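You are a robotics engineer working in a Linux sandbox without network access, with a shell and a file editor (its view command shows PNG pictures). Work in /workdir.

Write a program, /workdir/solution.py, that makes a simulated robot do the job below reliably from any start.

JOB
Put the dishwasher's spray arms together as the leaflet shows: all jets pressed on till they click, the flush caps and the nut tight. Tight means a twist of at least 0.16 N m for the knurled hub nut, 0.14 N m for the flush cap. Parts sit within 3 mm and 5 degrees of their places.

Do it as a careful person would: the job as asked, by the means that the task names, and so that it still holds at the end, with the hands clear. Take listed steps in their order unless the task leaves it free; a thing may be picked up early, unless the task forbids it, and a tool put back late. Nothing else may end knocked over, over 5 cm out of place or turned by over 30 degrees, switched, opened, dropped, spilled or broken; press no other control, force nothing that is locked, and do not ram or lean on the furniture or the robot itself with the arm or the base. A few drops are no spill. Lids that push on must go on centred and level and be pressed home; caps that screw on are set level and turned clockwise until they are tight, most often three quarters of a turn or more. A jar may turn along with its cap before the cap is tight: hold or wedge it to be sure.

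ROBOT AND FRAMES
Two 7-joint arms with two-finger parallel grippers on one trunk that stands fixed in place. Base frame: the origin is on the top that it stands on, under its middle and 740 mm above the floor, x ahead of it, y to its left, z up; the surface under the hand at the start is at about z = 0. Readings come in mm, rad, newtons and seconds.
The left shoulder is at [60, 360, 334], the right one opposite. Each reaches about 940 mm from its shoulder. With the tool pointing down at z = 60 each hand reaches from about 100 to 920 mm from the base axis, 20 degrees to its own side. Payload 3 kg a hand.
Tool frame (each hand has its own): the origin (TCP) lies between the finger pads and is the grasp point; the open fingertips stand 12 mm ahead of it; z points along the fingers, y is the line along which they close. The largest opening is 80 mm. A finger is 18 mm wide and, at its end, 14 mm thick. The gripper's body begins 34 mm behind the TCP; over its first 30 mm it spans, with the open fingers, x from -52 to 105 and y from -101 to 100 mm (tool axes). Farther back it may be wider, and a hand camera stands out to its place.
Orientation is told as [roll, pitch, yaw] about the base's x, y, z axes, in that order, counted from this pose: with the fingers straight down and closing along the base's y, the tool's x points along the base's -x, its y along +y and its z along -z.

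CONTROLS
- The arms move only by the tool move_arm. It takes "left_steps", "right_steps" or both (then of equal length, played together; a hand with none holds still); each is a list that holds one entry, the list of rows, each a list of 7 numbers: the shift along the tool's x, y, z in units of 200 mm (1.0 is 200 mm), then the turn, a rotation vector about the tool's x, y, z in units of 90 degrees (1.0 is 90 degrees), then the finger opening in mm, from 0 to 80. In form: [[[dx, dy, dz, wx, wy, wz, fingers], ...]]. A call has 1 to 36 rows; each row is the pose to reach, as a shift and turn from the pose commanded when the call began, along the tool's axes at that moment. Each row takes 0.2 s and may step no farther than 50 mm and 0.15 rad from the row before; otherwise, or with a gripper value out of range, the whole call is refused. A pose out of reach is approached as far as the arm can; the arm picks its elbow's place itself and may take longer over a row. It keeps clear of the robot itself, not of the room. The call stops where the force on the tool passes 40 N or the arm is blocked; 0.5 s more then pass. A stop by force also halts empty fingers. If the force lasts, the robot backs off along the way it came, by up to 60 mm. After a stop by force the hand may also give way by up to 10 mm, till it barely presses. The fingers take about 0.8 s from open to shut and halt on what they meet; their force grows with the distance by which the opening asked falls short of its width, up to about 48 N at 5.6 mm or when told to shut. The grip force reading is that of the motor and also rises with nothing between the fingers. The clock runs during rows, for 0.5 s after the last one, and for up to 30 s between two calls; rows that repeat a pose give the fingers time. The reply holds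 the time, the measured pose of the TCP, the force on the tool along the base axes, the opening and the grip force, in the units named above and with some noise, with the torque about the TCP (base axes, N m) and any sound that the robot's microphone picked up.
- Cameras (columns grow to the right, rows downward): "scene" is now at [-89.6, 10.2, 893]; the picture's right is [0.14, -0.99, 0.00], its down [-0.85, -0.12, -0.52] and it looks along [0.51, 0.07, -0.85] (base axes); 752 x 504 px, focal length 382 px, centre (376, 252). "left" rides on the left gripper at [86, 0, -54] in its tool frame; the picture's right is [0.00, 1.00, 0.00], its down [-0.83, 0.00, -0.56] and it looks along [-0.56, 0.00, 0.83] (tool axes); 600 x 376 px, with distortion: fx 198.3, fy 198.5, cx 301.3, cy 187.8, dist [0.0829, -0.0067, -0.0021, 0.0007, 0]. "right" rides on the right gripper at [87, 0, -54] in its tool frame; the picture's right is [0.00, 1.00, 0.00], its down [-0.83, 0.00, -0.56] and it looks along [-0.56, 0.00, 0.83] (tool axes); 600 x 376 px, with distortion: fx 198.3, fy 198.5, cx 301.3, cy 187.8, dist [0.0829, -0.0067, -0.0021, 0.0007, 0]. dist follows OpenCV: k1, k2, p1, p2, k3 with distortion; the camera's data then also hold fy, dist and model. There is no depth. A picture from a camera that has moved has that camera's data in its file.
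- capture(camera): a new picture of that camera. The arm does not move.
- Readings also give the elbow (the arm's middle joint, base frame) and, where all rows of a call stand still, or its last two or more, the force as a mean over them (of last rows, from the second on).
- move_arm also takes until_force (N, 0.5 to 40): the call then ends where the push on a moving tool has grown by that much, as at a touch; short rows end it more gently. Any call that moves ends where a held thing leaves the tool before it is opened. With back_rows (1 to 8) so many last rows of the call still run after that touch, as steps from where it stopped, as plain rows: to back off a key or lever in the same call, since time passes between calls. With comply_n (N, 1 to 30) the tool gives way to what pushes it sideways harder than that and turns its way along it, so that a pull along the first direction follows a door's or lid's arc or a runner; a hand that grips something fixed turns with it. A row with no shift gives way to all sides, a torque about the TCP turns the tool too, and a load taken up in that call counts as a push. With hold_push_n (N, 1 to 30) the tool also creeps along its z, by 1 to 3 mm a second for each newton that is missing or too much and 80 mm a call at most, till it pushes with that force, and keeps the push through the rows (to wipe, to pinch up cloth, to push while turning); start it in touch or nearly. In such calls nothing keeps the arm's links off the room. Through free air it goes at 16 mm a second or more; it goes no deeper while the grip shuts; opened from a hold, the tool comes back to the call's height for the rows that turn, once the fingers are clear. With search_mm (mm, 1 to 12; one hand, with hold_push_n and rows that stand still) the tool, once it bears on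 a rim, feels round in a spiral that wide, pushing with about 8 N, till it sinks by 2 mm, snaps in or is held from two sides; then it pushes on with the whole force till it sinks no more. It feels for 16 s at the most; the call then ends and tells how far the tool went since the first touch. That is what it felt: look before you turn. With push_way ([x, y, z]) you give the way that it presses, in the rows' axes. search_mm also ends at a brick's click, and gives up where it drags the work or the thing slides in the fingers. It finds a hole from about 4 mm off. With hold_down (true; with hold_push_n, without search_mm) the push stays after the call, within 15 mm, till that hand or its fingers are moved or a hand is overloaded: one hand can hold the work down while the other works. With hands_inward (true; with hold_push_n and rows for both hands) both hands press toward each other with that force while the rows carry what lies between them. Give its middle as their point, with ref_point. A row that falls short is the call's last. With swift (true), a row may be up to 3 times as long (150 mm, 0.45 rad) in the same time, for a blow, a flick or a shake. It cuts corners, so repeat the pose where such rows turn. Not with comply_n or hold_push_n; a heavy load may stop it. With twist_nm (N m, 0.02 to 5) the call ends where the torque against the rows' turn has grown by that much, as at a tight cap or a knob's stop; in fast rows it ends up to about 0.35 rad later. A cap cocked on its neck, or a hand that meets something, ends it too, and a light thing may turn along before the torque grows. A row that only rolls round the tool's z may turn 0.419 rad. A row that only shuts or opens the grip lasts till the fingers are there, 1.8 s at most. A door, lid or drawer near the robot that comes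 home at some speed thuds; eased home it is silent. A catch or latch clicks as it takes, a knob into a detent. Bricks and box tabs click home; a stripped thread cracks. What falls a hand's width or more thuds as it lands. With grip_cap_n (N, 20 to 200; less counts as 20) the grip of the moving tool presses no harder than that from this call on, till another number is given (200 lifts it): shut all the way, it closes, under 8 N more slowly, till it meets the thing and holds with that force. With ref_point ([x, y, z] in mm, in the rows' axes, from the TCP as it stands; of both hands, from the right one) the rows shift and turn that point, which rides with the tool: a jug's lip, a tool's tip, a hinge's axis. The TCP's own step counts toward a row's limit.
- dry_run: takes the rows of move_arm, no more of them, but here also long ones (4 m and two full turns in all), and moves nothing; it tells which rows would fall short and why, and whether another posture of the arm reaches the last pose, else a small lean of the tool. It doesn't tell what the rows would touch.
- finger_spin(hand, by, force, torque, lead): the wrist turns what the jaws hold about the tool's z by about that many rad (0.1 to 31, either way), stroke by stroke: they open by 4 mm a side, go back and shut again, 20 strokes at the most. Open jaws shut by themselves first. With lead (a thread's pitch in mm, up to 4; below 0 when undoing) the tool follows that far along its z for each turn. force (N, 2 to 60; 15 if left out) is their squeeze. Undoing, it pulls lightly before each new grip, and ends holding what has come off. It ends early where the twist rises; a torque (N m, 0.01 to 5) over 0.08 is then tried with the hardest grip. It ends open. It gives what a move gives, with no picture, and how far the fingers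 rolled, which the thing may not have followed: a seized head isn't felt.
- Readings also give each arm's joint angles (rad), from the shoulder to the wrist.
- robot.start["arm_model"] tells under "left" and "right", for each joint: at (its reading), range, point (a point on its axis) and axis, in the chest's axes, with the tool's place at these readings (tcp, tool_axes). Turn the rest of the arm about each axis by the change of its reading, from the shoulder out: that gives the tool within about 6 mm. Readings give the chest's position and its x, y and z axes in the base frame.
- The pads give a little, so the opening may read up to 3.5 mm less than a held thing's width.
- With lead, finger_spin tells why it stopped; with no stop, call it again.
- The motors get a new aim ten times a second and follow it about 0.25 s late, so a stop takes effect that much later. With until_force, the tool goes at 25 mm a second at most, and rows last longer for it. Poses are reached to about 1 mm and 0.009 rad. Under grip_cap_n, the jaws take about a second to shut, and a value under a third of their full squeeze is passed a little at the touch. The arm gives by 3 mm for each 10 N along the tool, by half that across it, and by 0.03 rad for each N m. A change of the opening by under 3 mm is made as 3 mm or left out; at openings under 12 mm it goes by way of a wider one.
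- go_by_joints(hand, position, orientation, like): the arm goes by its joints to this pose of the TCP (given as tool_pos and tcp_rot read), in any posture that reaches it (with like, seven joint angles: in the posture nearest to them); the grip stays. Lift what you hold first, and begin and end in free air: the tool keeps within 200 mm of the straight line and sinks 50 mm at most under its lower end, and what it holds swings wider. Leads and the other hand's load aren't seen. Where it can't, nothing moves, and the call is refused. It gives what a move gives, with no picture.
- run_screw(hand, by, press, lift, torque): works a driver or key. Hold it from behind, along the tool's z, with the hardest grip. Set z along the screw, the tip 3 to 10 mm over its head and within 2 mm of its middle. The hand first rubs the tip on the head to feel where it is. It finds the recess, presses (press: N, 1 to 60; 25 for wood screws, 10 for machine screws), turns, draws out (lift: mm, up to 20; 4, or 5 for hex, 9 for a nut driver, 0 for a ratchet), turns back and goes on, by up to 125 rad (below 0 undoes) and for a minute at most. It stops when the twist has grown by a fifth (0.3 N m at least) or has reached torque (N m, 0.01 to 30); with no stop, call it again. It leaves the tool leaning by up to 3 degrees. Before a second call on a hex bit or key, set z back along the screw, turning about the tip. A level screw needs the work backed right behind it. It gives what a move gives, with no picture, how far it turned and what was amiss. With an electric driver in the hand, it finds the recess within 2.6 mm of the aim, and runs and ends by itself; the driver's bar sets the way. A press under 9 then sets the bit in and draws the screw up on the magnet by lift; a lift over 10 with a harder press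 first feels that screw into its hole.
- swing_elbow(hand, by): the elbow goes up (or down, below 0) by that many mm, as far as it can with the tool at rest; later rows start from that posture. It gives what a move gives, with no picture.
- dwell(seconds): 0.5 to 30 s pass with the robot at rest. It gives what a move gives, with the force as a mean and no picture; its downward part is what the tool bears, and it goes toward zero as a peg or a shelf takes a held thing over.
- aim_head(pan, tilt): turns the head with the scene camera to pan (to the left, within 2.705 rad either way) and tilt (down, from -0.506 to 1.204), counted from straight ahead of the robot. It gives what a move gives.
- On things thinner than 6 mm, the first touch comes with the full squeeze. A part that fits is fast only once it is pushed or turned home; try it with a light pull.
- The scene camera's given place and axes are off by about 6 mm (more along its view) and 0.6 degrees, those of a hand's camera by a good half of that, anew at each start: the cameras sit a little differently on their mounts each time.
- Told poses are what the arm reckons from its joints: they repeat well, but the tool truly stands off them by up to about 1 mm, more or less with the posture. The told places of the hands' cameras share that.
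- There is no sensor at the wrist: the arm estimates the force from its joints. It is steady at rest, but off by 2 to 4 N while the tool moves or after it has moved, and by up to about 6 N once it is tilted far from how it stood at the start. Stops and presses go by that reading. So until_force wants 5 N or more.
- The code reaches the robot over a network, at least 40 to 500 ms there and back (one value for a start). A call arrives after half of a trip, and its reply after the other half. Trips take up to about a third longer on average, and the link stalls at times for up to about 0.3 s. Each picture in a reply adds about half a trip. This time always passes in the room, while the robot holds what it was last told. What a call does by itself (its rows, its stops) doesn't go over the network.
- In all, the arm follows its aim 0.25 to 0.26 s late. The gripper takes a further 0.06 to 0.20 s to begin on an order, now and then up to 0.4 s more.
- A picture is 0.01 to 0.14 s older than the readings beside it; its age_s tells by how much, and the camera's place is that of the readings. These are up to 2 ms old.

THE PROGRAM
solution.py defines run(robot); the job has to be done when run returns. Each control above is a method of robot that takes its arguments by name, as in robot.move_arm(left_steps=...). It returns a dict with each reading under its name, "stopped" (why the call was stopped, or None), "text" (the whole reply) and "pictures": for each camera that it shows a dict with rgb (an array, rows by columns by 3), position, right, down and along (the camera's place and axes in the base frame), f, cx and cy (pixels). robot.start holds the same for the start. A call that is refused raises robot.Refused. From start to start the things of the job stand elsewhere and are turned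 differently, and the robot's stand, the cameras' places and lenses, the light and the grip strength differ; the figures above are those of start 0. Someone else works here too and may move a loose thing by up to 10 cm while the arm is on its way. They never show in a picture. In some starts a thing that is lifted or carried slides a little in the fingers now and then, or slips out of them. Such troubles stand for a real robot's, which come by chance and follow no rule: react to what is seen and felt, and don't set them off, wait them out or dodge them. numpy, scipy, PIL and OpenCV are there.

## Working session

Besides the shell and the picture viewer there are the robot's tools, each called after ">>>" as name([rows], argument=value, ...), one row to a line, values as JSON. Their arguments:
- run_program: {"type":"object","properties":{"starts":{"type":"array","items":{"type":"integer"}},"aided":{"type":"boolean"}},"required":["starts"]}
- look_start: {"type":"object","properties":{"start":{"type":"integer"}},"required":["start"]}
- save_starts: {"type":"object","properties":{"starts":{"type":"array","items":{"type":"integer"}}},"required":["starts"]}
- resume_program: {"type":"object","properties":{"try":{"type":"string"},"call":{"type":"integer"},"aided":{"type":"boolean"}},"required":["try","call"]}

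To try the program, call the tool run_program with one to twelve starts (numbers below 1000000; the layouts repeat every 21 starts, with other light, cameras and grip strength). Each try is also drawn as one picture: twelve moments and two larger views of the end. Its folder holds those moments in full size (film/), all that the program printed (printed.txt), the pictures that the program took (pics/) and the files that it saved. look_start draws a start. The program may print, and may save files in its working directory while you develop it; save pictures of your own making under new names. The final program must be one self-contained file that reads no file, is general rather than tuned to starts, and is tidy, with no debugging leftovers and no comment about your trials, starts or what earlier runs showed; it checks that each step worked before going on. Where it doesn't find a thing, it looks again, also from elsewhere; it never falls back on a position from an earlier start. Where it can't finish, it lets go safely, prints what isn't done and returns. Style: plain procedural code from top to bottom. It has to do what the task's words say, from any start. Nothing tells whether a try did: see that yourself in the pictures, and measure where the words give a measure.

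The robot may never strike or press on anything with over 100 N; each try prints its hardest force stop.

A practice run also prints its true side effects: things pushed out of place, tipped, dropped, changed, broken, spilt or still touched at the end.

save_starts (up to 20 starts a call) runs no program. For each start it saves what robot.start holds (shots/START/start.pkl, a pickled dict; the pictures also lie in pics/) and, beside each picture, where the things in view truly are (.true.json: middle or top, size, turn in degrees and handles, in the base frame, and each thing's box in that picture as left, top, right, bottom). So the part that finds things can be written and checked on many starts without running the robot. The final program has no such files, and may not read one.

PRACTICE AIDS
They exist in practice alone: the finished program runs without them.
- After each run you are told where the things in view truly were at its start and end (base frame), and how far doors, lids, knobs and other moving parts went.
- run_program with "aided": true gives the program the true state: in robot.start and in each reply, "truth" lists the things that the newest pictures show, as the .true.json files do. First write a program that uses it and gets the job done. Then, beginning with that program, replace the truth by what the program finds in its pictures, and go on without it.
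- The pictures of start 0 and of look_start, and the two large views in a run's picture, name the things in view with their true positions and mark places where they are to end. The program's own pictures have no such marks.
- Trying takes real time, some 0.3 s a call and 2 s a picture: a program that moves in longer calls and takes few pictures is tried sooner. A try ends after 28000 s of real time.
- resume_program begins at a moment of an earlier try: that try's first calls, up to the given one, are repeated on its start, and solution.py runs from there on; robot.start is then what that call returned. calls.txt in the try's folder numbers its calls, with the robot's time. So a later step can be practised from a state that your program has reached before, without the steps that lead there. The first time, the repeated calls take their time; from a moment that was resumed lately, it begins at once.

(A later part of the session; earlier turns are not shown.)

>>> run_program(starts=[152,153,154,155,156,157,158,159,160,161,162,163], aided=false)

```text
start 152: the program ran to its end; ended at 1569 s after 1010 calls; force stops 0; side effects: none; picture: runs/048_start152/film.png
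truly, at the start (base frame, mm): wash arm middle [436.0, 43.0, 34.0], turned -91.0 degrees; hub seal middle [356.0, -371.0, 14.0], turned -86.0 degrees; rinse arm middle [463.0, -286.0, 15.0], turned -86.0 degrees; bearing washer middle [410.0, -367.0, 14.0], turned -86.0 degrees; knurled hub nut middle [468.0, -363.0, 11.0], turned -86.0 degrees; blue wash jet middle [327.0, 416.0, 13.0], turned -90.0 degrees; blue wash jet middle [326.0, 333.0, 13.0], turned 78.0 degrees; blue wash jet middle [385.0, 416.0, 13.0], turned -90.0 degrees; blue wash jet middle [422.0, 351.0, 13.0], turned -66.0 degrees; blue wash jet middle [442.0, 417.0, 13.0], turned -90.0 degrees; blue wash jet middle [550.0, 203.0, 9.0], turned 49.0 degrees; flush cap middle [528.0, -359.0, 11.0], turned -86.0 degrees; flush cap middle [586.0, -355.0, 11.0], turned -86.0 degrees; red rinse jet middle [500.0, 417.0, 13.0], turned -90.0 degrees; white rinse jet middle [566.0, 326.0, 13.0], turned -30.0 degrees; white rinse jet middle [557.0, 418.0, 13.0], turned -90.0 degrees
truly, at the end (base frame, mm): wash arm middle [434.0, 46.0, 34.0], turned -92.0 degrees; rinse arm middle [434.0, 46.0, 43.0], turned -92.0 degrees; bearing washer middle [434.0, 46.0, 50.0], turned -86.0 degrees; knurled hub nut middle [434.0, 46.0, 59.0], turned -86.0 degrees; blue wash jet middle [437.0, 116.0, 29.0], turned -90.0 degrees; blue wash jet middle [438.0, 158.0, 29.0], turned 77.0 degrees; blue wash jet middle [432.0, -24.0, 29.0], turned -90.0 degrees; blue wash jet middle [430.0, -108.0, 29.0], turned -66.0 degrees; blue wash jet middle [431.0, -66.0, 29.0], turned -90.0 degrees; blue wash jet middle [439.0, 200.0, 29.0], turned 47.0 degrees; flush cap middle [428.0, -162.0, 27.0], turned -87.0 degrees;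 flush cap middle [441.0, 254.0, 27.0], turned -79.0 degrees; red rinse jet middle [558.0, 42.0, 56.0], turned -90.0 degrees; white rinse jet middle [506.0, 44.0, 56.0], turned -30.0 degrees; white rinse jet middle [362.0, 49.0, 56.0], turned -90.0 degrees; red rinse jet middle [311.0, 51.0, 56.0], turned -132.0 degrees
truly, parts that move: salad spinner lid turns from 0 (shut) to 105 (open) degrees: -0 at the start, -0 to -0 on the way, -0 at the end; salad spinner basket turns from 0 (shut) to 360 (open) degrees: -0 at the start, -0 to -0 on the way, -0 at the end
The spray arms are assembled.

start 153: the program ran to its end; ended at 1309 s after 1033 calls; force stops 0; side effects: none; picture: runs/048_start153/film.png
truly, at the start (base frame, mm): wash arm middle [447.0, 107.0, 34.0], turned -86.0 degrees; hub seal middle [328.0, -260.0, 14.0], turned -90.0 degrees; rinse arm middle [440.0, -183.0, 15.0], turned -90.0 degrees; bearing washer middle [382.0, -260.0, 14.0], turned -90.0 degrees; knurled hub nut middle [440.0, -260.0, 11.0], turned -90.0 degrees; blue wash jet middle [335.0, 533.0, 13.0], turned -85.0 degrees; blue wash jet middle [324.0, 378.0, 9.0], turned -85.0 degrees; blue wash jet middle [392.0, 538.0, 13.0], turned -85.0 degrees; blue wash jet middle [540.0, 255.0, 9.0], turned 21.0 degrees; blue wash jet middle [449.0, 543.0, 13.0], turned -85.0 degrees; blue wash jet middle [597.0, 451.0, 13.0], turned 84.0 degrees; flush cap middle [500.0, -260.0, 11.0], turned -90.0 degrees; flush cap middle [558.0, -260.0, 11.0], turned -90.0 degrees; red rinse jet middle [507.0, 547.0, 13.0], turned -85.0 degrees; white rinse jet middle [401.0, 439.0, 13.0], turned -172.0 degrees; white rinse jet middle [564.0, 552.0, 13.0], turned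 -85.0 degrees
truly, at the end (base frame, mm): wash arm middle [445.0, 107.0, 34.0], turned -87.0 degrees; rinse arm middle [445.0, 107.0, 43.0], turned -87.0 degrees; bearing washer middle [445.0, 107.0, 50.0], turned -84.0 degrees; knurled hub nut middle [445.0, 107.0, 59.0], turned -90.0 degrees; blue wash jet middle [449.0, 37.0, 29.0], turned -85.0 degrees; blue wash jet middle [442.0, 177.0, 29.0], turned -85.0 degrees; blue wash jet middle [453.0, -47.0, 29.0], turned -86.0 degrees; blue wash jet middle [440.0, 219.0, 29.0], turned 21.0 degrees; blue wash jet middle [451.0, -5.0, 29.0], turned -81.0 degrees; blue wash jet middle [438.0, 261.0, 29.0], turned 84.0 degrees; flush cap middle [455.0, -101.0, 27.0], turned -90.0 degrees; flush cap middle [435.0, 315.0, 27.0], turned -90.0 degrees; red rinse jet middle [569.0, 114.0, 56.0], turned -85.0 degrees; white rinse jet middle [373.0, 104.0, 56.0], turned -172.0 degrees; white rinse jet middle [517.0, 111.0, 56.0], turned -85.0 degrees; red rinse jet middle [321.0, 101.0, 56.0], turned -22.0 degrees
press on the blue jet at -112 mm: the blue jet is no longer where it was seen
The spray arms are assembled.

start 154: the program ran to its end; ended at 1561 s after 1050 calls; force stops 0; side effects: none; picture: runs/048_start154/film.png
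truly, at the start (base frame, mm): wash arm middle [476.0, 122.0, 34.0], turned 89.0 degrees; hub seal middle [328.0, -260.0, 14.0], turned -90.0 degrees; rinse arm middle [440.0, -183.0, 15.0], turned -90.0 degrees; bearing washer middle [382.0, -260.0, 14.0], turned -90.0 degrees; knurled hub nut middle [440.0, -260.0, 11.0], turned -90.0 degrees; blue wash jet middle [325.0, 510.0, 13.0], turned -90.0 degrees; blue wash jet middle [324.0, 365.0, 9.0], turned 174.0 degrees; blue wash jet middle [383.0, 510.0, 13.0], turned -90.0 degrees; blue wash jet middle [397.0, 449.0, 13.0], turned -83.0 degrees; blue wash jet middle [440.0, 510.0, 13.0], turned -90.0 degrees; blue wash jet middle [564.0, 288.0, 9.0], turned 78.0 degrees; flush cap middle [500.0, -260.0, 11.0], turned -90.0 degrees; flush cap middle [558.0, -260.0, 11.0], turned -90.0 degrees; red rinse jet middle [498.0, 510.0, 13.0], turned -90.0 degrees; white rinse jet middle [529.0, 451.0, 13.0], turned -31.0 degrees; white rinse jet middle [555.0, 510.0, 13.0], turned -90.0 degrees
truly, at the end (base frame, mm): wash arm middle [472.0, 121.0, 34.0], turned 88.0 degrees; rinse arm middle [472.0, 121.0, 43.0], turned -91.0 degrees; bearing washer middle [472.0, 121.0, 50.0], turned -89.0 degrees; knurled hub nut middle [472.0, 121.0, 59.0], turned -90.0 degrees; blue wash jet middle [470.0, 51.0, 29.0], turned -90.0 degrees; blue wash jet middle [476.0, 233.0, 29.0], turned 169.0 degrees; blue wash jet middle [468.0, 9.0, 29.0], turned -89.0 degrees; blue wash jet middle [467.0, -33.0, 29.0], turned -82.0 degrees; blue wash jet middle [474.0, 191.0, 29.0], turned -91.0 degrees; blue wash jet middle [477.0, 275.0, 29.0], turned 78.0 degrees; flush cap middle [465.0, -87.0, 27.0], turned -91.0 degrees; flush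 cap middle [479.0, 329.0, 27.0], turned -91.0 degrees; red rinse jet middle [596.0, 118.0, 56.0], turned -90.0 degrees; white rinse jet middle [400.0, 123.0, 56.0], turned -28.0 degrees; white rinse jet middle [544.0, 120.0, 56.0], turned -89.0 degrees; red rinse jet middle [349.0, 124.0, 56.0], turned -162.0 degrees
press on the blue jet at 112 mm: the blue jet is no longer where it was seen
The spray arms are assembled.

start 155: the program ran to its end; ended at 1449 s after 1030 calls; force stops 0; side effects: none; picture: runs/048_start155/film.png
truly, at the start (base frame, mm): wash arm middle [441.0, -38.0, 34.0], turned -93.0 degrees; hub seal middle [338.0, -418.0, 14.0], turned -88.0 degrees; rinse arm middle [447.0, -337.0, 15.0], turned -88.0 degrees; bearing washer middle [392.0, -416.0, 14.0], turned -88.0 degrees; knurled hub nut middle [450.0, -414.0, 11.0], turned -88.0 degrees; blue wash jet middle [316.0, 380.0, 13.0], turned -85.0 degrees; blue wash jet middle [525.0, 183.0, 9.0], turned 20.0 degrees; blue wash jet middle [373.0, 385.0, 13.0], turned -85.0 degrees; blue wash jet middle [380.0, 292.0, 13.0], turned 132.0 degrees; blue wash jet middle [430.0, 390.0, 13.0], turned -85.0 degrees; blue wash jet middle [540.0, 226.0, 9.0], turned 9.0 degrees; flush cap middle [510.0, -412.0, 11.0], turned -88.0 degrees; flush cap middle [568.0, -410.0, 11.0], turned -88.0 degrees; red rinse jet middle [488.0, 395.0, 13.0], turned -85.0 degrees; white rinse jet middle [531.0, 303.0, 13.0], turned 160.0 degrees; white rinse jet middle [545.0, 399.0, 13.0], turned -85.0 degrees
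truly, at the end (base frame, mm): wash arm middle [439.0, -39.0, 34.0], turned -93.0 degrees; rinse arm middle [439.0, -39.0, 43.0], turned -94.0 degrees; bearing washer middle [439.0, -39.0, 50.0], turned -95.0 degrees; knurled hub nut middle [439.0, -39.0, 59.0], turned -88.0 degrees; blue wash jet middle [435.0, -109.0, 29.0], turned -85.0 degrees; blue wash jet middle [448.0, 115.0, 29.0], turned 20.0 degrees; blue wash jet middle [433.0, -151.0, 29.0], turned -85.0 degrees; blue wash jet middle [431.0, -193.0, 29.0], turned 131.0 degrees; blue wash jet middle [443.0, 31.0, 29.0], turned -85.0 degrees; blue wash jet middle [446.0, 73.0, 29.0], turned 9.0 degrees; flush cap middle [427.0, -246.0, 27.0], turned -88.0 degrees; flush cap middle [451.0, 169.0, 27.0], turned -87.0 degrees; red rinse jet middle [563.0, -48.0, 56.0], turned -86.0 degrees; white rinse jet middle [511.0, -44.0, 56.0], turned 158.0 degrees; white rinse jet middle [367.0, -34.0, 56.0], turned -86.0 degrees; red rinse jet middle [316.0, -30.0, 56.0], turned -15.0 degrees
The spray arms are assembled.

start 156: the program ran to its end; ended at 1438 s after 1003 calls; force stops 0; side effects: none; picture: runs/048_start156/film.png
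truly, at the start (base frame, mm): wash arm middle [454.0, 109.0, 34.0], turned -87.0 degrees; hub seal middle [344.0, -264.0, 14.0], turned -88.0 degrees; rinse arm middle [454.0, -184.0, 15.0], turned -88.0 degrees; bearing washer middle [398.0, -263.0, 14.0], turned -88.0 degrees; knurled hub nut middle [456.0, -261.0, 11.0], turned -88.0 degrees; blue wash jet middle [325.0, 510.0, 13.0], turned -90.0 degrees; blue wash jet middle [336.0, 419.0, 13.0], turned -5.0 degrees; blue wash jet middle [382.0, 510.0, 13.0], turned -90.0 degrees; blue wash jet middle [537.0, 454.0, 13.0], turned -31.0 degrees; blue wash jet middle [440.0, 510.0, 13.0], turned -90.0 degrees; blue wash jet middle [418.0, 439.0, 13.0], turned 73.0 degrees; flush cap middle [516.0, -259.0, 11.0], turned -88.0 degrees; flush cap middle [574.0, -258.0, 11.0], turned -88.0 degrees; red rinse jet middle [497.0, 510.0, 13.0], turned -90.0 degrees; white rinse jet middle [395.0, 403.0, 13.0], turned 15.0 degrees; white rinse jet middle [555.0, 510.0, 13.0], turned -90.0 degrees
truly, at the end (base frame, mm): wash arm middle [453.0, 113.0, 34.0], turned -85.0 degrees; rinse arm middle [453.0, 113.0, 43.0], turned -85.0 degrees; bearing washer middle [453.0, 113.0, 50.0], turned -79.0 degrees; knurled hub nut middle [453.0, 113.0, 59.0], turned -87.0 degrees; blue wash jet middle [448.0, 183.0, 29.0], turned -102.0 degrees; blue wash jet middle [444.0, 224.0, 29.0], turned -5.0 degrees; blue wash jet middle [459.0, 43.0, 29.0], turned -89.0 degrees; blue wash jet middle [441.0, 266.0, 29.0], turned -30.0 degrees; blue wash jet middle [462.0, 1.0, 29.0], turned -88.0 degrees; blue wash jet middle [466.0, -41.0, 29.0], turned 74.0 degrees; flush cap middle [470.0, -94.0, 27.0], turned -87.0 degrees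; flush cap middle [436.0, 320.0, 27.0], turned -86.0 degrees; red rinse jet middle [577.0, 124.0, 56.0], turned -90.0 degrees; white rinse jet middle [382.0, 106.0, 56.0], turned 15.0 degrees; white rinse jet middle [525.0, 120.0, 56.0], turned -89.0 degrees; red rinse jet middle [330.0, 101.0, 56.0], turned 14.0 degrees
The spray arms are assembled.

start 157: the program ran to its end; ended at 1138 s after 816 calls; force stops 30, the hardest at 54 N; side effects: none; picture: runs/048_start157/film.png
truly, at the start (base frame, mm): wash arm middle [452.0, 120.0, 34.0], turned -85.0 degrees; hub seal middle [363.0, -264.0, 14.0], turned -92.0 degrees; rinse arm middle [477.0, -190.0, 15.0], turned -92.0 degrees; bearing washer middle [416.0, -265.0, 14.0], turned -92.0 degrees; knurled hub nut middle [474.0, -267.0, 11.0], turned -92.0 degrees; blue wash jet middle [325.0, 510.0, 13.0], turned -90.0 degrees; blue wash jet middle [324.0, 367.0, 9.0], turned 30.0 degrees; blue wash jet middle [383.0, 510.0, 13.0], turned -90.0 degrees; blue wash jet middle [369.0, 452.0, 13.0], turned 142.0 degrees; blue wash jet middle [440.0, 510.0, 13.0], turned -90.0 degrees; blue wash jet middle [517.0, 408.0, 13.0], turned 179.0 degrees; flush cap middle [534.0, -269.0, 11.0], turned -92.0 degrees; flush cap middle [592.0, -271.0, 11.0], turned -92.0 degrees; red rinse jet middle [498.0, 510.0, 13.0], turned -90.0 degrees; white rinse jet middle [403.0, 404.0, 13.0], turned -153.0 degrees; white rinse jet middle [555.0, 510.0, 13.0], turned -90.0 degrees
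truly, at the end (base frame, mm): wash arm middle [345.0, -62.0, 51.0], turned -75.0 degrees; hub seal middle [345.0, -63.0, 47.0], turned -63.0 degrees; rinse arm middle [477.0, -190.0, 15.0], turned -92.0 degrees; bearing washer middle [416.0, -265.0, 14.0], turned -92.0 degrees; knurled hub nut middle [474.0, -267.0, 11.0], turned -92.0 degrees; blue wash jet middle [364.0, -130.0, 51.0], turned -80.0 degrees; blue wash jet middle [305.0, 85.0, 34.0], turned 130.0 degrees; blue wash jet middle [375.0, -170.0, 54.0], turned -80.0 degrees; blue wash jet middle [386.0, -211.0, 58.0], turned 152.0 degrees; blue wash jet middle [327.0, 5.0, 41.0], turned -80.0 degrees; blue wash jet middle [316.0, 45.0, 38.0], turned -172.0 degrees; flush cap middle [400.0, -263.0, 60.0], turned -82.0 degrees; flush cap middle [291.0, 137.0, 29.0], turned -82.0 degrees; white rinse jet middle [404.0, 404.0, 13.0], turned -153.0 degrees; white rinse jet middle [556.0, 510.0, 13.0], turned -90.0 degrees; burger press plunger middle [310.0, -620.0, 302.0], slid to -0.0 (shut 0.0, open 85.0)
truly, parts that move: burger press plunger slides from 0 (shut) to 85 (open) mm: -0 at the start, -0 to -0 on the way, -0 at the end; salad spinner lid turns from 0 (shut) to 105 (open) degrees: -0 at the start, -0 to -0 on the way, -0 at the end
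rce on the tool passed its limit at 40 N (the readings are from after the stop); the commanded pose is now the measured one
while clearing the hands: the right hand did not get to [ 385. -652.  220.]: stopped in row 2 (right hand): the force on the tool passed its limit at 40 N (the readings are from after the stop); the commanded pose is now the measured one
put on the hub seal: the right hand did not get to [ 290. -364.  130.]: stopped in row 2 (right hand): the force on the tool passed its limit at 40 N (the readings are from after the stop); the commanded pose is now the measured one
while clearing the hands: the right hand did not get to [ 385. -652.  220.]: stopped in row 2 (right hand): the force on the tool passed its limit at 40 N (the readings are from after the stop); the commanded pose is now the measured one
while clearing the hands: the right hand did not get to [ 385. -652.  220.]: stopped in row 2 (right hand): the force on the tool passed its limit at 40 N (the readings are from after the stop); the commanded pose is now the measured one
put on the hub seal: the right hand did not get to [ 290. -364.  130.]: stopped in row 2 (right hand): the force on the tool passed its limit at 40 N (the readings are from after the stop); the commanded pose is now the measured one
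while clearing the hands: the right hand did not get to [ 385. -652.  220.]: stopped in row 2 (right hand): the force on the tool passed its limit at 41 N (the readings are from after the stop); the commanded pose is now the measured one
while clearing the hands: the right hand did not get to [ 385. -652.  220.]: stopped in row 2 (right hand): the force on the tool passed its limit at 40 N (the readings are from after the stop); the commanded pose is now the measured one
while clearing the hands: the right hand did not get to [ 385. -652.  220.]: stopped in row 2 (right hand): the force on the tool passed its limit at 40 N (the readings are from after the stop); the commanded pose is now the measured one
while clearing the hands: the right hand did not get to [ 385. -652.  220.]: stopped in row 2 (right hand): the force on the tool passed its limit at 50 N (the readings are from after the stop); the commanded pose is now the measured one
Not done: put on the hub seal; put on the rinse arm; put on the washer; put on the hub nut; tighten the hub nut; press on the white jet at -72 mm; press on the white jet at 72 mm; press on the red jet at 124 mm; press on the red jet at -124 mm

start 158: the program ran to its end; ended at 1380 s after 1119 calls; force stops 1, the hardest at 40 N; side effects: none; picture: runs/048_start158/film.png
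truly, at the start (base frame, mm): wash arm middle [471.0, 68.0, 34.0], turned -92.0 degrees; hub seal middle [336.0, -308.0, 14.0], turned -89.0 degrees; rinse arm middle [446.0, -229.0, 15.0], turned -89.0 degrees; bearing washer middle [390.0, -307.0, 14.0], turned -89.0 degrees; knurled hub nut middle [448.0, -306.0, 11.0], turned -89.0 degrees; blue wash jet middle [325.0, 460.0, 13.0], turned -90.0 degrees; blue wash jet middle [437.0, 382.0, 13.0], turned 104.0 degrees; blue wash jet middle [383.0, 460.0, 13.0], turned -90.0 degrees; blue wash jet middle [370.0, 317.0, 9.0], turned 82.0 degrees; blue wash jet middle [440.0, 460.0, 13.0], turned -90.0 degrees; blue wash jet middle [533.0, 409.0, 13.0], turned -171.0 degrees; flush cap middle [508.0, -305.0, 11.0], turned -89.0 degrees; flush cap middle [566.0, -304.0, 11.0], turned -89.0 degrees; red rinse jet middle [498.0, 460.0, 13.0], turned -90.0 degrees; white rinse jet middle [554.0, 297.0, 9.0], turned -125.0 degrees; white rinse jet middle [555.0, 460.0, 13.0], turned -90.0 degrees
truly, at the end (base frame, mm): wash arm middle [478.0, 67.0, 34.0], turned -94.0 degrees; rinse arm middle [478.0, 67.0, 43.0], turned -93.0 degrees; bearing washer middle [478.0, 67.0, 50.0], turned -89.0 degrees; knurled hub nut middle [478.0, 67.0, 59.0], turned -89.0 degrees; blue wash jet middle [468.0, -86.0, 29.0], turned -92.0 degrees; blue wash jet middle [483.0, 137.0, 29.0], turned 102.0 degrees; blue wash jet middle [470.0, -44.0, 29.0], turned -92.0 degrees; blue wash jet middle [473.0, -2.0, 29.0], turned 169.0 degrees; blue wash jet middle [485.0, 179.0, 29.0], turned -91.0 degrees; blue wash jet middle [488.0, 221.0, 29.0], turned -173.0 degrees; flush cap middle [464.0, -140.0, 27.0], turned -109.0 degrees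; flush cap middle [492.0, 275.0, 27.0], turned -91.0 degrees; red rinse jet middle [602.0, 61.0, 56.0], turned -89.0 degrees; white rinse jet middle [550.0, 64.0, 56.0], turned -125.0 degrees; white rinse jet middle [406.0, 71.0, 56.0], turned -89.0 degrees; red rinse jet middle [354.0, 74.0, 56.0], turned -167.0 degrees
truly, parts that move: burger press plunger slides from 0 (shut) to 85 (open) mm: -0 at the start, -0 to -0 on the way, -0 at the end
press on the blue jet at -154 mm: the blue jet is no longer where it was seen
press on the blue jet at -70 mm: the grip missed the blue jet
The spray arms are assembled.

start 159: the program ran to its end; ended at 1706 s after 1338 calls; force stops 0; side effects: none; picture: runs/048_start159/film.png
truly, at the start (base frame, mm): wash arm middle [492.0, 120.0, 34.0], turned -91.0 degrees; hub seal middle [361.0, -264.0, 14.0], turned -87.0 degrees; rinse arm middle [469.0, -182.0, 15.0], turned -87.0 degrees; bearing washer middle [415.0, -261.0, 14.0], turned -87.0 degrees; knurled hub nut middle [473.0, -259.0, 11.0], turned -87.0 degrees; blue wash jet middle [325.0, 510.0, 13.0], turned -90.0 degrees; blue wash jet middle [394.0, 459.0, 13.0], turned 30.0 degrees; blue wash jet middle [382.0, 510.0, 13.0], turned -90.0 degrees; blue wash jet middle [576.0, 271.0, 9.0], turned -134.0 degrees; blue wash jet middle [440.0, 510.0, 13.0], turned -90.0 degrees; blue wash jet middle [440.0, 440.0, 13.0], turned -90.0 degrees; flush cap middle [533.0, -256.0, 11.0], turned -87.0 degrees; flush cap middle [591.0, -253.0, 11.0], turned -87.0 degrees; red rinse jet middle [497.0, 510.0, 13.0], turned -90.0 degrees; white rinse jet middle [335.0, 366.0, 9.0], turned 175.0 degrees; white rinse jet middle [555.0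, 510.0, 13.0], turned -90.0 degrees
truly, at the end (base frame, mm): wash arm middle [491.0, 121.0, 34.0], turned -91.0 degrees; rinse arm middle [491.0, 121.0, 43.0], turned -92.0 degrees; bearing washer middle [491.0, 121.0, 50.0], turned -88.0 degrees; knurled hub nut middle [491.0, 121.0, 59.0], turned -86.0 degrees; blue wash jet middle [494.0, 232.0, 29.0], turned -90.0 degrees; blue wash jet middle [488.0, -33.0, 29.0], turned 28.0 degrees; blue wash jet middle [493.0, 190.0, 29.0], turned -107.0 degrees; blue wash jet middle [495.0, 274.0, 29.0], turned -134.0 degrees; blue wash jet middle [490.0, 51.0, 29.0], turned -90.0 degrees; blue wash jet middle [489.0, 9.0, 29.0], turned -90.0 degrees; flush cap middle [486.0, -87.0, 27.0], turned -87.0 degrees; flush cap middle [497.0, 328.0, 27.0], turned -87.0 degrees; red rinse jet middle [615.0, 117.0, 56.0], turned -91.0 degrees; white rinse jet middle [419.0, 123.0, 56.0], turned -97.0 degrees; white rinse jet middle [563.0, 118.0, 56.0], turned -90.0 degrees; red rinse jet middle [367.0, 125.0, 56.0], turned -26.0 degrees
truly, parts that move: salad spinner lid turns from 0 (shut) to 105 (open) degrees: -0 at the start, -0 to -0 on the way, -0 at the end; salad spinner basket turns from 0 (shut) to 360 (open) degrees: -0 at the start, -0 to -0 on the way, -0 at the end
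press on the white jet at -72 mm: the grip missed the white jet
press on the white jet at -72 mm: the left hand did not get to [339. 365. 100.]: out of reach
press on the white jet at -72 mm: the grip missed the white jet
The spray arms are assembled.

start 160: the program ran to its end; ended at 1858 s after 1296 calls; force stops 0; side effects: none; picture: runs/048_start160/film.png
truly, at the start (base frame, mm): wash arm middle [425.0, 9.0, 34.0], turned -95.0 degrees; hub seal middle [377.0, -372.0, 14.0], turned -89.0 degrees; rinse arm middle [487.0, -293.0, 15.0], turned -89.0 degrees; bearing washer middle [431.0, -371.0, 14.0], turned -89.0 degrees; knurled hub nut middle [489.0, -370.0, 11.0], turned -89.0 degrees; blue wash jet middle [339.0, 413.0, 13.0], turned -88.0 degrees; blue wash jet middle [407.0, 348.0, 13.0], turned 157.0 degrees; blue wash jet middle [396.0, 415.0, 13.0], turned -88.0 degrees; blue wash jet middle [455.0, 281.0, 9.0], turned 146.0 degrees; blue wash jet middle [453.0, 418.0, 13.0], turned -88.0 degrees; blue wash jet middle [597.0, 252.0, 9.0], turned -11.0 degrees; flush cap middle [549.0, -368.0, 11.0], turned -89.0 degrees; flush cap middle [607.0, -367.0, 11.0], turned -89.0 degrees; red rinse jet middle [511.0, 420.0, 13.0], turned -88.0 degrees; white rinse jet middle [558.0, 225.0, 9.0], turned 116.0 degrees; white rinse jet middle [568.0, 423.0, 13.0], turned -88.0 degrees
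truly, at the end (base frame, mm): wash arm middle [422.0, 4.0, 34.0], turned -97.0 degrees; rinse arm middle [422.0, 4.0, 43.0], turned -96.0 degrees; bearing washer middle [422.0, 4.0, 50.0], turned -89.0 degrees; knurled hub nut middle [422.0, 4.0, 59.0], turned 75.0 degrees; blue wash jet middle [413.0, -66.0, 29.0], turned -88.0 degrees; blue wash jet middle [403.0, -149.0, 29.0], turned 153.0 degrees; blue wash jet middle [408.0, -108.0, 29.0], turned -88.0 degrees; blue wash jet middle [430.0, 73.0, 29.0], turned -118.0 degrees; blue wash jet middle [435.0, 115.0, 29.0], turned -88.0 degrees; blue wash jet middle [440.0, 157.0, 29.0], turned -13.0 degrees; flush cap middle [397.0, -203.0, 27.0], turned -89.0 degrees; flush cap middle [447.0, 210.0, 27.0], turned -89.0 degrees; red rinse jet middle [299.0, 18.0, 56.0], turned -87.0 degrees; white rinse jet middle [494.0, -4.0, 56.0], turned 116.0 degrees; white rinse jet middle [350.0, 12.0, 56.0], turned -71.0 degrees; red rinse jet middle [545.0, -10.0, 56.0], turned -154.0 degrees
press on the blue jet at 70 mm: the grip missed the blue jet
put on the hub nut: the hub nut slipped out of the fingers
put on the hub nut: the hub nut slipped out of the fingers
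The spray arms are assembled.

start 161: the program ran to its end; ended at 1257 s after 1019 calls; force stops 0; side effects: none; picture: runs/048_start161/film.png
truly, at the start (base frame, mm): wash arm middle [464.0, 110.0, 34.0], turned -87.0 degrees; hub seal middle [345.0, -273.0, 14.0], turned -90.0 degrees; rinse arm middle [457.0, -196.0, 15.0], turned -90.0 degrees; bearing washer middle [399.0, -273.0, 14.0], turned -90.0 degrees; knurled hub nut middle [457.0, -273.0, 11.0], turned -90.0 degrees; blue wash jet middle [330.0, 538.0, 13.0], turned -88.0 degrees; blue wash jet middle [327.0, 431.0, 13.0], turned 144.0 degrees; blue wash jet middle [387.0, 539.0, 13.0], turned -88.0 degrees; blue wash jet middle [580.0, 307.0, 9.0], turned 178.0 degrees; blue wash jet middle [445.0, 541.0, 13.0], turned -88.0 degrees; blue wash jet middle [444.0, 444.0, 13.0], turned 24.0 degrees; flush cap middle [517.0, -273.0, 11.0], turned -90.0 degrees; flush cap middle [575.0, -274.0, 11.0], turned -90.0 degrees; red rinse jet middle [502.0, 543.0, 13.0], turned -88.0 degrees; white rinse jet middle [365.0, 379.0, 9.0], turned -89.0 degrees; white rinse jet middle [560.0, 545.0, 13.0], turned -88.0 degrees
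truly, at the end (base frame, mm): wash arm middle [462.0, 110.0, 34.0], turned -87.0 degrees; rinse arm middle [461.0, 110.0, 43.0], turned -87.0 degrees; bearing washer middle [461.0, 109.0, 50.0], turned -88.0 degrees; knurled hub nut middle [462.0, 110.0, 59.0], turned -90.0 degrees; blue wash jet middle [459.0, 180.0, 29.0], turned -88.0 degrees; blue wash jet middle [457.0, 222.0, 29.0], turned 146.0 degrees; blue wash jet middle [465.0, 40.0, 29.0], turned -89.0 degrees; blue wash jet middle [455.0, 263.0, 29.0], turned 178.0 degrees; blue wash jet middle [467.0, -2.0, 29.0], turned -88.0 degrees; blue wash jet middle [469.0, -44.0, 29.0], turned 24.0 degrees; flush cap middle [472.0, -98.0, 27.0], turned -90.0 degrees; flush cap middle [452.0, 317.0, 27.0], turned -90.0 degrees; red rinse jet middle [585.0, 116.0, 56.0], turned -89.0 degrees; white rinse jet middle [389.0, 106.0, 56.0], turned -90.0 degrees; white rinse jet middle [533.0, 113.0, 56.0], turned -89.0 degrees; red rinse jet middle [338.0, 103.0, 56.0], turned 167.0 degrees
The spray arms are assembled.

start 162: the program ran to its end; ended at 1767 s after 1061 calls; force stops 0; side effects: none; picture: runs/048_start162/film.png
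truly, at the start (base frame, mm): wash arm middle [447.0, 17.0, 34.0], turned -95.0 degrees; hub seal middle [328.0, -360.0, 14.0], turned -90.0 degrees; rinse arm middle [440.0, -283.0, 15.0], turned -90.0 degrees; bearing washer middle [382.0, -360.0, 14.0], turned -90.0 degrees; knurled hub nut middle [440.0, -360.0, 11.0], turned -90.0 degrees; blue wash jet middle [325.0, 410.0, 13.0], turned -90.0 degrees; blue wash jet middle [440.0, 278.0, 9.0], turned 170.0 degrees; blue wash jet middle [382.0, 410.0, 13.0], turned -90.0 degrees; blue wash jet middle [421.0, 356.0, 13.0], turned -69.0 degrees; blue wash jet middle [440.0, 410.0, 13.0], turned -90.0 degrees; blue wash jet middle [574.0, 230.0, 9.0], turned 60.0 degrees; flush cap middle [500.0, -360.0, 11.0], turned -90.0 degrees; flush cap middle [558.0, -360.0, 11.0], turned -90.0 degrees; red rinse jet middle [497.0, 410.0, 13.0], turned -90.0 degrees; white rinse jet middle [532.0, 279.0, 9.0], turned -16.0 degrees; white rinse jet middle [555.0, 410.0, 13.0], turned -90.0 degrees
truly, at the end (base frame, mm): wash arm middle [444.0, 18.0, 34.0], turned -96.0 degrees; rinse arm middle [445.0, 18.0, 43.0], turned -96.0 degrees; bearing washer middle [444.0, 18.0, 50.0], turned -90.0 degrees; knurled hub nut middle [444.0, 18.0, 59.0], turned -95.0 degrees; blue wash jet middle [452.0, 88.0, 29.0], turned -73.0 degrees; blue wash jet middle [457.0, 129.0, 29.0], turned -100.0 degrees; blue wash jet middle [437.0, -51.0, 29.0], turned -91.0 degrees; blue wash jet middle [427.0, -135.0, 29.0], turned -70.0 degrees; blue wash jet middle [432.0, -93.0, 29.0], turned -91.0 degrees; blue wash jet middle [462.0, 171.0, 29.0], turned 59.0 degrees; flush cap middle [421.0, -189.0, 27.0], turned -91.0 degrees;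 flush cap middle [468.0, 225.0, 27.0], turned -91.0 degrees; red rinse jet middle [321.0, 32.0, 56.0], turned -90.0 degrees; white rinse jet middle [516.0, 10.0, 56.0], turned 74.0 degrees; white rinse jet middle [373.0, 26.0, 56.0], turned -109.0 degrees; red rinse jet middle [568.0, 4.0, 56.0], turned -30.0 degrees
truly, parts that move: burger press plunger slides from 0 (shut) to 85 (open) mm: -0 at the start, -0 to -0 on the way, -0 at the end
press on the blue jet at 112 mm: the grip missed the blue jet
press on the white jet at 72 mm: the grip missed the white jet
The spray arms are assembled.

start 163: the program ran to its end; ended at 1272 s after 1027 calls; force stops 0; side effects: none; picture: runs/048_start163/film.png
truly, at the start (base frame, mm): wash arm middle [457.0, 16.0, 34.0], turned -90.0 degrees; hub seal middle [359.0, -371.0, 14.0], turned -90.0 degrees; rinse arm middle [472.0, -294.0, 15.0], turned -90.0 degrees; bearing washer middle [413.0, -371.0, 14.0], turned -90.0 degrees; knurled hub nut middle [471.0, -371.0, 11.0], turned -90.0 degrees; blue wash jet middle [352.0, 430.0, 13.0], turned -83.0 degrees; blue wash jet middle [531.0, 151.0, 9.0], turned -10.0 degrees; blue wash jet middle [409.0, 437.0, 13.0], turned -83.0 degrees; blue wash jet middle [386.0, 353.0, 13.0], turned -83.0 degrees; blue wash jet middle [466.0, 445.0, 13.0], turned -83.0 degrees; blue wash jet middle [432.0, 280.0, 9.0], turned -70.0 degrees; flush cap middle [531.0, -372.0, 11.0], turned -90.0 degrees; flush cap middle [589.0, -372.0, 11.0], turned -90.0 degrees; red rinse jet middle [523.0, 452.0, 13.0], turned -83.0 degrees; white rinse jet middle [593.0, 220.0, 9.0], turned 15.0 degrees; white rinse jet middle [580.0, 459.0, 13.0], turned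 -83.0 degrees
truly, at the end (base frame, mm): wash arm middle [455.0, 18.0, 34.0], turned -91.0 degrees; rinse arm middle [455.0, 18.0, 43.0], turned -91.0 degrees; bearing washer middle [455.0, 18.0, 50.0], turned -91.0 degrees; knurled hub nut middle [455.0, 18.0, 59.0], turned -91.0 degrees; blue wash jet middle [459.0, 172.0, 29.0], turned -83.0 degrees; blue wash jet middle [454.0, -52.0, 29.0], turned -12.0 degrees; blue wash jet middle [458.0, 130.0, 29.0], turned -83.0 degrees; blue wash jet middle [452.0, -136.0, 29.0], turned -84.0 degrees; blue wash jet middle [457.0, 88.0, 29.0], turned -84.0 degrees; blue wash jet middle [453.0, -94.0, 29.0], turned -71.0 degrees; flush cap middle [451.0, -190.0, 27.0], turned -91.0 degrees; flush cap middle [460.0, 226.0, 27.0], turned -91.0 degrees; red rinse jet middle [579.0, 17.0, 56.0], turned -83.0 degrees; white rinse jet middle [527.0, 17.0, 56.0], turned 15.0 degrees; white rinse jet middle [383.0, 19.0, 56.0], turned -82.0 degrees; red rinse jet middle [331.0, 19.0, 56.0], turned 119.0 degrees
The spray arms are assembled.
```

```bash
cd /workdir; ls runs/048_start157 | head; head -c 3000 runs/048_start157/printed.txt; echo; cat picsat.py; tail -n 130 runs/048_start157/calls.txt | cut -c1-260 | head -90
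```

```text
calls.txt
film
film.png
pics
printed.txt
solution.py
press on the blue jet at 154 mm: the grip missed the blue jet
put on the hub seal: it is not in its place
put on the hub seal: the right hand did not get to [ 486. -480.  110.]: stopped in row 5 (right hand): the force on the tool passed its limit at 40 N (the readings are from after the stop); the commanded pose is now the measured one
while clearing the hands: the right hand did not get to [ 385. -652.  220.]: stopped in row 4 (right hand): the force on the tool passed its limit at 40 N (the readings are from after the stop); the commanded pose is now the measured one
while clearing the hands: the right hand did not get to [ 385. -652.  220.]: stopped in row 2 (right hand): the force on the tool passed its limit at 43 N (the readings are from after the stop); the commanded pose is now the measured one
while clearing the hands: the right hand did not get to [ 385. -652.  220.]: stopped in row 13 (right hand): the force on the tool passed its limit at 40 N (the readings are from after the stop); the commanded pose is now the measured one
put on the hub seal: the right hand did not get to [ 385. -652.  220.]: stopped in row 2 (right hand): the force on the tool passed its limit at 40 N (the readings are from after the stop); the commanded pose is now the measured one
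while clearing the hands: the right hand did not get to [ 385. -652.  220.]: stopped in row 2 (right hand): the force on the tool passed its limit at 40 N (the readings are from after the stop); the commanded pose is now the measured one
while clearing the hands: the right hand did not get to [ 385. -652.  220.]: stopped in row 2 (right hand): the force on the tool passed its limit at 54 N (the readings are from after the stop); the commanded pose is now the measured one
put on the hub seal: the right hand did not get to [ 385. -652.  220.]: stopped in row 7 (right hand): the force on the tool passed its limit at 40 N (the readings are from after the stop); the commanded pose is now the measured one
while clearing the hands: the right hand did not get to [ 385. -652.  220.]: stopped in row 3 (right hand): the force on the tool passed its limit at 40 N (the readings are from after the stop); the commanded pose is now the measured one
while clearing the hands: the right hand did not get to [ 385. -652.  220.]: stopped in row 2 (right hand): the force on the tool passed its limit at 40 N (the readings are from after the stop); the commanded pose is now the measured one
put on the hub seal: the right hand did not get to [ 290. -364.  130.]: stopped in row 2 (right hand): the force on the tool passed its limit at 40 N (the readings are from after the stop); the commanded pose is now the measured one
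while clearing the hands: the right hand did not get to [ 385. -652.  220.]: stopped in row 2 (right hand): the force on the tool passed its limit at 40 N (the readings are from after the stop); the commanded pose is now the measured one
while clearing the hands: the right hand did not get to [
import sys,glob,json,numpy as np
d=sys.argv[1]; a,b=int(sys.argv[2]),int(sys.argv[3])
calls=[l.split() for l in open(d+'/calls.txt')]
caps=[(int(c[0]),float(c[1])) for c in calls if c[3]=='capture']
fs=sorted((f for f in glob.glob(d+'/pics/*.json') if '/000_' not in f),key=lambda f:int(f.split('/')[-1].split('_')[0]))
for (n,t),f in zip(caps,fs):
    if a<=t<=b:
        j=json.load(open(f)); p=np.array(j['position']); R=np.array([j['right'],j['down'],j['along']])
        Rt=np.array([[0,1,0],[-.83,0,-.56],[-.56,0,.83]]); T=R.T@Rt
        print(n,t,f.split('/')[-1][:-5],(p-T@[86.5,0,-54]).round(), 'yaw',round(np.arctan2(-T[1,0],-T[0,0]),1))
687 950.9 s capture
688 954.7 s move_arm
689 958.0 s move_arm
690 959.2 s dwell
691 959.3 s capture
692 963.1 s move_arm
693 966.4 s move_arm
694 967.6 s dwell
695 967.8 s capture
696 970.7 s move_arm
697 972.2 s move_arm
698 973.4 s dwell
699 973.6 s capture
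700 975.3 s move_arm
701 978.4 s move_arm
702 979.6 s dwell
703 979.8 s capture
704 982.7 s move_arm
705 983.9 s dwell
706 984.1 s capture
707 987.0 s move_arm
708 988.8 s move_arm
709 990.0 s dwell
710 990.2 s capture
711 992.5 s move_arm
712 995.3 s move_arm
713 996.5 s dwell
714 996.6 s capture
715 999.8 s move_arm
716 1002.3 s move_arm
717 1003.5 s dwell
718 1003.7 s capture
719 1006.6 s move_arm
720 1009.0 s move_arm
721 1010.2 s dwell
722 1010.4 s capture
723 1013.3 s move_arm
724 1014.5 s dwell
725 1014.7 s capture
726 1016.5 s move_arm
727 1017.8 s move_arm
728 1019.0 s dwell
729 1019.2 s capture
730 1021.0 s move_arm
731 1023.7 s move_arm
732 1024.9 s dwell
733 1025.1 s capture
734 1027.6 s move_arm
735 1029.6 s move_arm
736 1030.8 s dwell
737 1030.9 s capture
738 1033.8 s move_arm
739 1035.0 s dwell
740 1035.2 s capture
741 1038.2 s move_arm
742 1040.1 s move_arm
743 1041.3 s dwell
744 1041.4 s capture
745 1044.1 s move_arm
746 1045.3 s dwell
747 1045.5 s capture
748 1048.2 s move_arm
749 1049.7 s move_arm
750 1050.8 s dwell
751 1051.0 s capture
752 1053.1 s move_arm
753 1056.9 s move_arm
754 1058.6 s move_arm
755 1059.5 s move_arm
756 1062.4 s move_arm
757 1063.4 s move_arm
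758 1064.3 s move_arm
759 1065.2 s move_arm
760 1066.1 s move_arm
761 1067.6 s move_arm
762 1069.1 s move_arm
763 1070.6 s move_arm
764 1071.7 s dwell
765 1071.9 s capture
766 1073.3 s move_arm
767 1074.5 s dwell
768 1074.7 s capture
769 1078.1 s move_arm
770 1078.2 s capture
771 1080.3 s move_arm
772 1082.9 s move_arm
773 1084.6 s move_arm
774 1085.6 s move_arm
775 1089.2 s move_arm
776 1092.4 s move_arm
```

View /workdir/runs/048_start157/film.png

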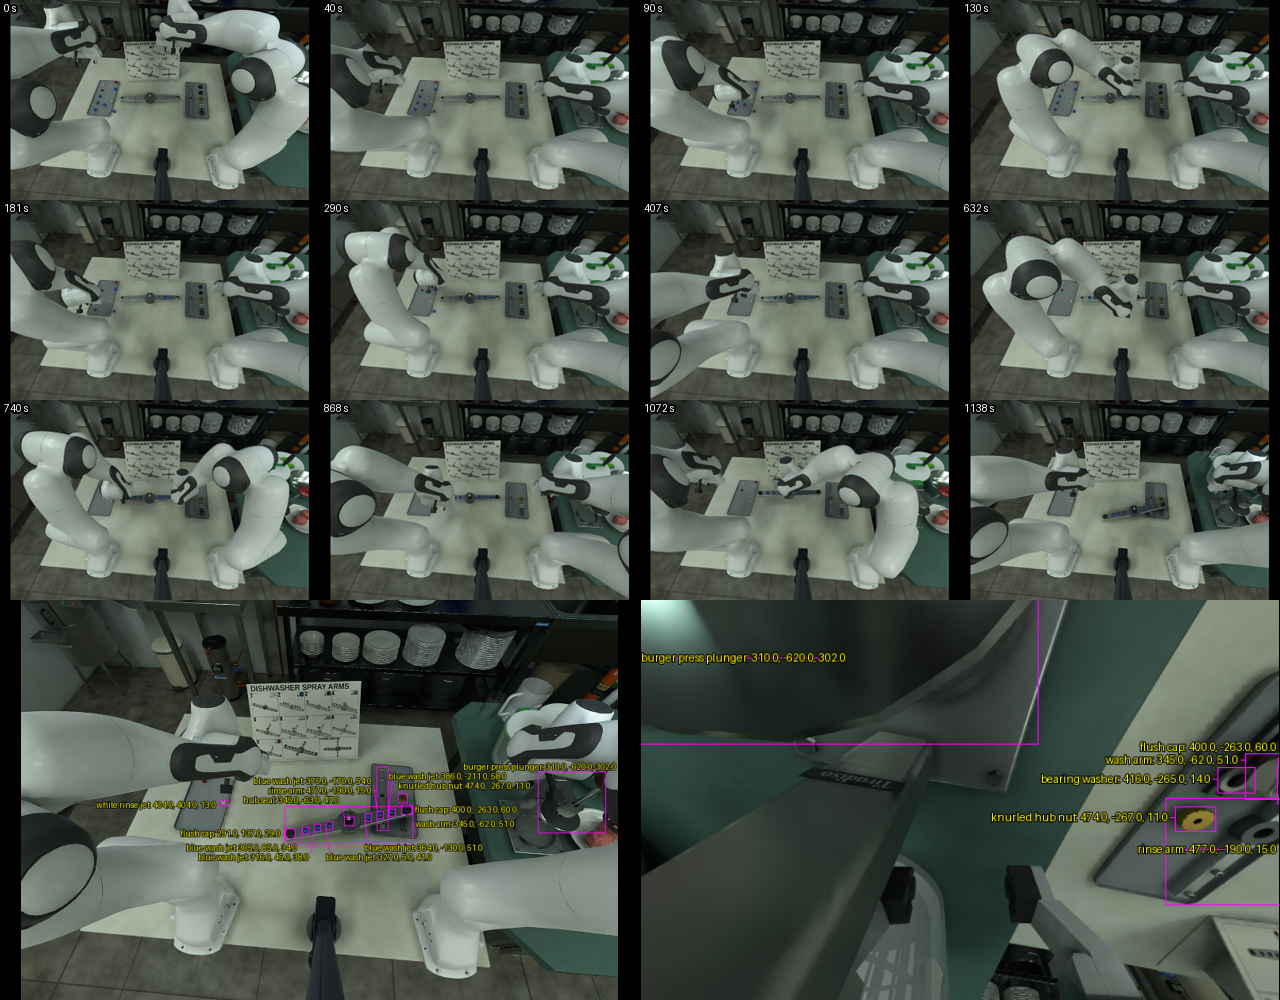

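```bash
cd /workdir && python picsat.py runs/048_start157 860 1140; cat mont.py; sed -n 630,665p runs/048_start157/calls.txt | tr '\n' ';'
```

```text
636 869.3 690_left [290. 287. 129.] yaw -0.0
639 872.9 693_left [400. 287. 130.] yaw 0.0
642 875.9 696_left [531. 287. 129.] yaw -0.0
645 880.6 699_left [292. 457. 131.] yaw -0.0
648 883.7 702_left [401. 457. 129.] yaw -0.0
651 887.5 705_left [530. 458. 129.] yaw 0.0
654 892.3 708_left [292. 616. 129.] yaw -0.0
657 895.9 711_left [399. 618. 129.] yaw -0.0
660 898.9 714_left [531. 617. 130.] yaw -0.0
664 907.6 718_right [460. 124. 100.] yaw 1.3
667 912.6 721_right [458. 125. 101.] yaw 0.0
670 916.8 725_right [457. 124. 101.] yaw -1.3
673 928.9 728_right [425. 122. 131.] yaw -0.0
676 931.7 731_right [400. 115. 130.] yaw 0.0
679 935.0 734_right [531. 116. 131.] yaw -0.0
683 943.3 738_left [401. 287. 129.] yaw 0.0
687 950.9 742_right [402. -56. 131.] yaw -0.0
691 959.3 746_left [531. 287. 129.] yaw 0.0
695 967.8 751_right [531. -55. 130.] yaw 0.0
699 973.6 755_left [401. 457. 129.] yaw -0.0
703 979.8 759_right [293. 116. 131.] yaw -0.0
706 984.1 762_right [ 399. -225.  131.] yaw -0.0
710 990.2 766_left [531. 456. 129.] yaw -0.0
714 996.6 770_right [ 529. -225.  130.] yaw 0.0
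718 1003.7 774_left [291. 287. 128.] yaw 0.0
722 1010.4 778_right [293. -54. 130.] yaw -0.0
725 1014.7 781_right [ 400. -365.  131.] yaw -0.0
729 1019.2 786_left [401. 617. 129.] yaw -0.0
733 1025.1 790_right [ 530. -365.  131.] yaw 0.0
737 1030.9 794_left [531. 617. 129.] yaw 0.0
740 1035.2 797_left [290. 457. 130.] yaw -0.0
744 1041.4 801_right [ 291. -224.  131.] yaw -0.0
747 1045.5 804_right [ 292. -364.  130.] yaw 0.0
751 1051.0 808_left [290. 617. 129.] yaw 0.0
765 1071.9 823_right [455. 122. 110.] yaw -0.0
768 1074.7 826_right [455. 122. 160.] yaw -0.0
770 1078.2 828_scene [-77.   6. 791.] yaw -3.1
787 1107.0 845_right [ 290. -364.  131.] yaw 0.0
790 1109.8 848_right [ 401. -365.  130.] yaw -0.0
793 1112.9 851_right [ 531. -364.  130.] yaw -0.0
import sys,cv2,numpy as np
# mont.py out cols scale [crop x0,y0,x1,y1|-] files...
out,cols,sc,crop=sys.argv[1],int(sys.argv[2]),float(sys.argv[3]),sys.argv[4]
ims=[]
for f in sys.argv[5:]:
    im=cv2.imread(f)
    if crop!='-':
        x0,y0,x1,y1=map(int,crop.split(',')); im=im[y0:y1,x0:x1]
    im=cv2.resize(im,None,fx=sc,fy=sc,interpolation=cv2.INTER_CUBIC)
    im=(255*np.clip(im/max(60,np.percentile(im,99.5)),0,1)**0.75).astype('u1')
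    cv2.putText(im,'/'.join(f.split('/')[-3::2]),(3,14),0,0.45,(0,255,255),1)
    ims.append(im)
h=max(i.shape[0] for i in ims); w=max(i.shape[1] for i in ims)
ims=[cv2.copyMakeBorder(i,0,h-i.shape[0],0,w-i.shape[1],0) for i in ims]
while len(ims)%cols: ims.append(ims[0]*0)
cv2.imwrite(out,np.vstack([np.hstack(ims[k:k+cols]) for k in range(0,len(ims),cols)]))
630 858.8 s capture;631 862.7 s move_arm;632 863.5 s move_arm;633 865.4 s go_by_joints;634 867.9 s move_arm;635 869.1 s dwell;636 869.3 s capture;637 871.5 s move_arm;638 872.7 s dwell;639 872.9 s capture;640 874.5 s move_arm;641 875.7 s dwell;642 875.9 s capture;643 879.3 s move_arm;644 880.5 s dwell;645 880.6 s capture;646 882.3 s move_arm;647 883.5 s dwell;648 883.7 s capture;649 886.1 s move_arm;650 887.3 s dwell;651 887.5 s capture;652 890.9 s move_arm;653 892.1 s dwell;654 892.3 s capture;655 894.5 s move_arm;656 895.7 s dwell;657 895.9 s capture;658 897.6 s move_arm;659 898.8 s dwell;660 898.9 s capture;661 901.8 s move_arm;662 906.2 s move_arm;663 907.5 s dwell;664 907.6 s capture;665 911.2 s move_arm;
```

```bash
cd /workdir && python picsat.py runs/048_start157 760 865; sed -n 560,612p runs/048_start157/calls.txt | tr '\n' ';'; P=runs/048_start157/pics; python mont.py /tmp/m.png 3 1.0 - $P/718_right.png $P/721_right.png $P/725_right.png $P/728_right.png $P/823_right.png $P/826_right.png
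```

```text
560 772.7 611_right [ 401. -224.  131.] yaw 0.0
563 775.8 614_right [ 401. -165.  130.] yaw 0.0
566 778.8 617_right [ 364. -264.   95.] yaw -0.0
569 783.6 621_right [ 364. -264.   37.] yaw 0.0
575 792.7 627_right [456. 122. 109.] yaw -0.0
582 801.3 634_right [456. 122.  65.] yaw 0.0
589 809.5 641_right [456. 122. 110.] yaw 0.0
597 823.4 649_right [ 292. -364.  130.] yaw -0.0
600 826.2 653_right [ 401. -364.  130.] yaw 0.0
603 829.3 656_right [ 531. -365.  129.] yaw 0.0
606 833.3 659_right [ 291. -224.  131.] yaw -0.0
609 836.1 662_right [ 400. -225.  131.] yaw 0.0
612 839.2 665_right [ 532. -225.  130.] yaw -0.0
615 843.2 668_right [291. -54. 131.] yaw -0.0
618 846.0 671_right [401. -55. 131.] yaw -0.0
621 849.0 674_right [531. -54. 130.] yaw -0.0
624 853.0 677_right [291. 115. 132.] yaw -0.0
627 855.8 680_right [401. 115. 131.] yaw -0.0
630 858.8 683_right [530. 117. 130.] yaw 0.0
560 772.7 s capture;561 774.5 s move_arm;562 775.7 s dwell;563 775.8 s capture;564 777.4 s move_arm;565 778.6 s dwell;566 778.8 s capture;567 782.2 s move_arm;568 783.4 s dwell;569 783.6 s capture;570 785.5 s move_arm;571 787.0 s move_arm;572 788.3 s move_arm;573 791.4 s move_arm;574 792.5 s dwell;575 792.7 s capture;576 796.3 s move_arm;577 797.2 s move_arm;578 798.1 s move_arm;579 799.0 s move_arm;580 799.9 s move_arm;581 801.1 s dwell;582 801.3 s capture;583 803.2 s move_arm;584 804.6 s move_arm;585 806.0 s move_arm;586 807.0 s move_arm;587 808.1 s move_arm;588 809.3 s dwell;589 809.5 s capture;590 813.2 s move_arm;591 814.7 s move_arm;592 816.2 s move_arm;593 817.3 s move_arm;594 820.5 s move_arm;595 822.0 s move_arm;596 823.2 s dwell;597 823.4 s capture;598 824.9 s move_arm;599 826.1 s dwell;600 826.2 s capture;601 827.9 s move_arm;602 829.1 s dwell;603 829.3 s capture;604 831.9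 s move_arm;605 833.1 s dwell;606 833.3 s capture;607 834.8 s move_arm;608 836.0 s dwell;609 836.1 s capture;610 837.8 s move_arm;611 839.0 s dwell;612 839.2 s capture;
```

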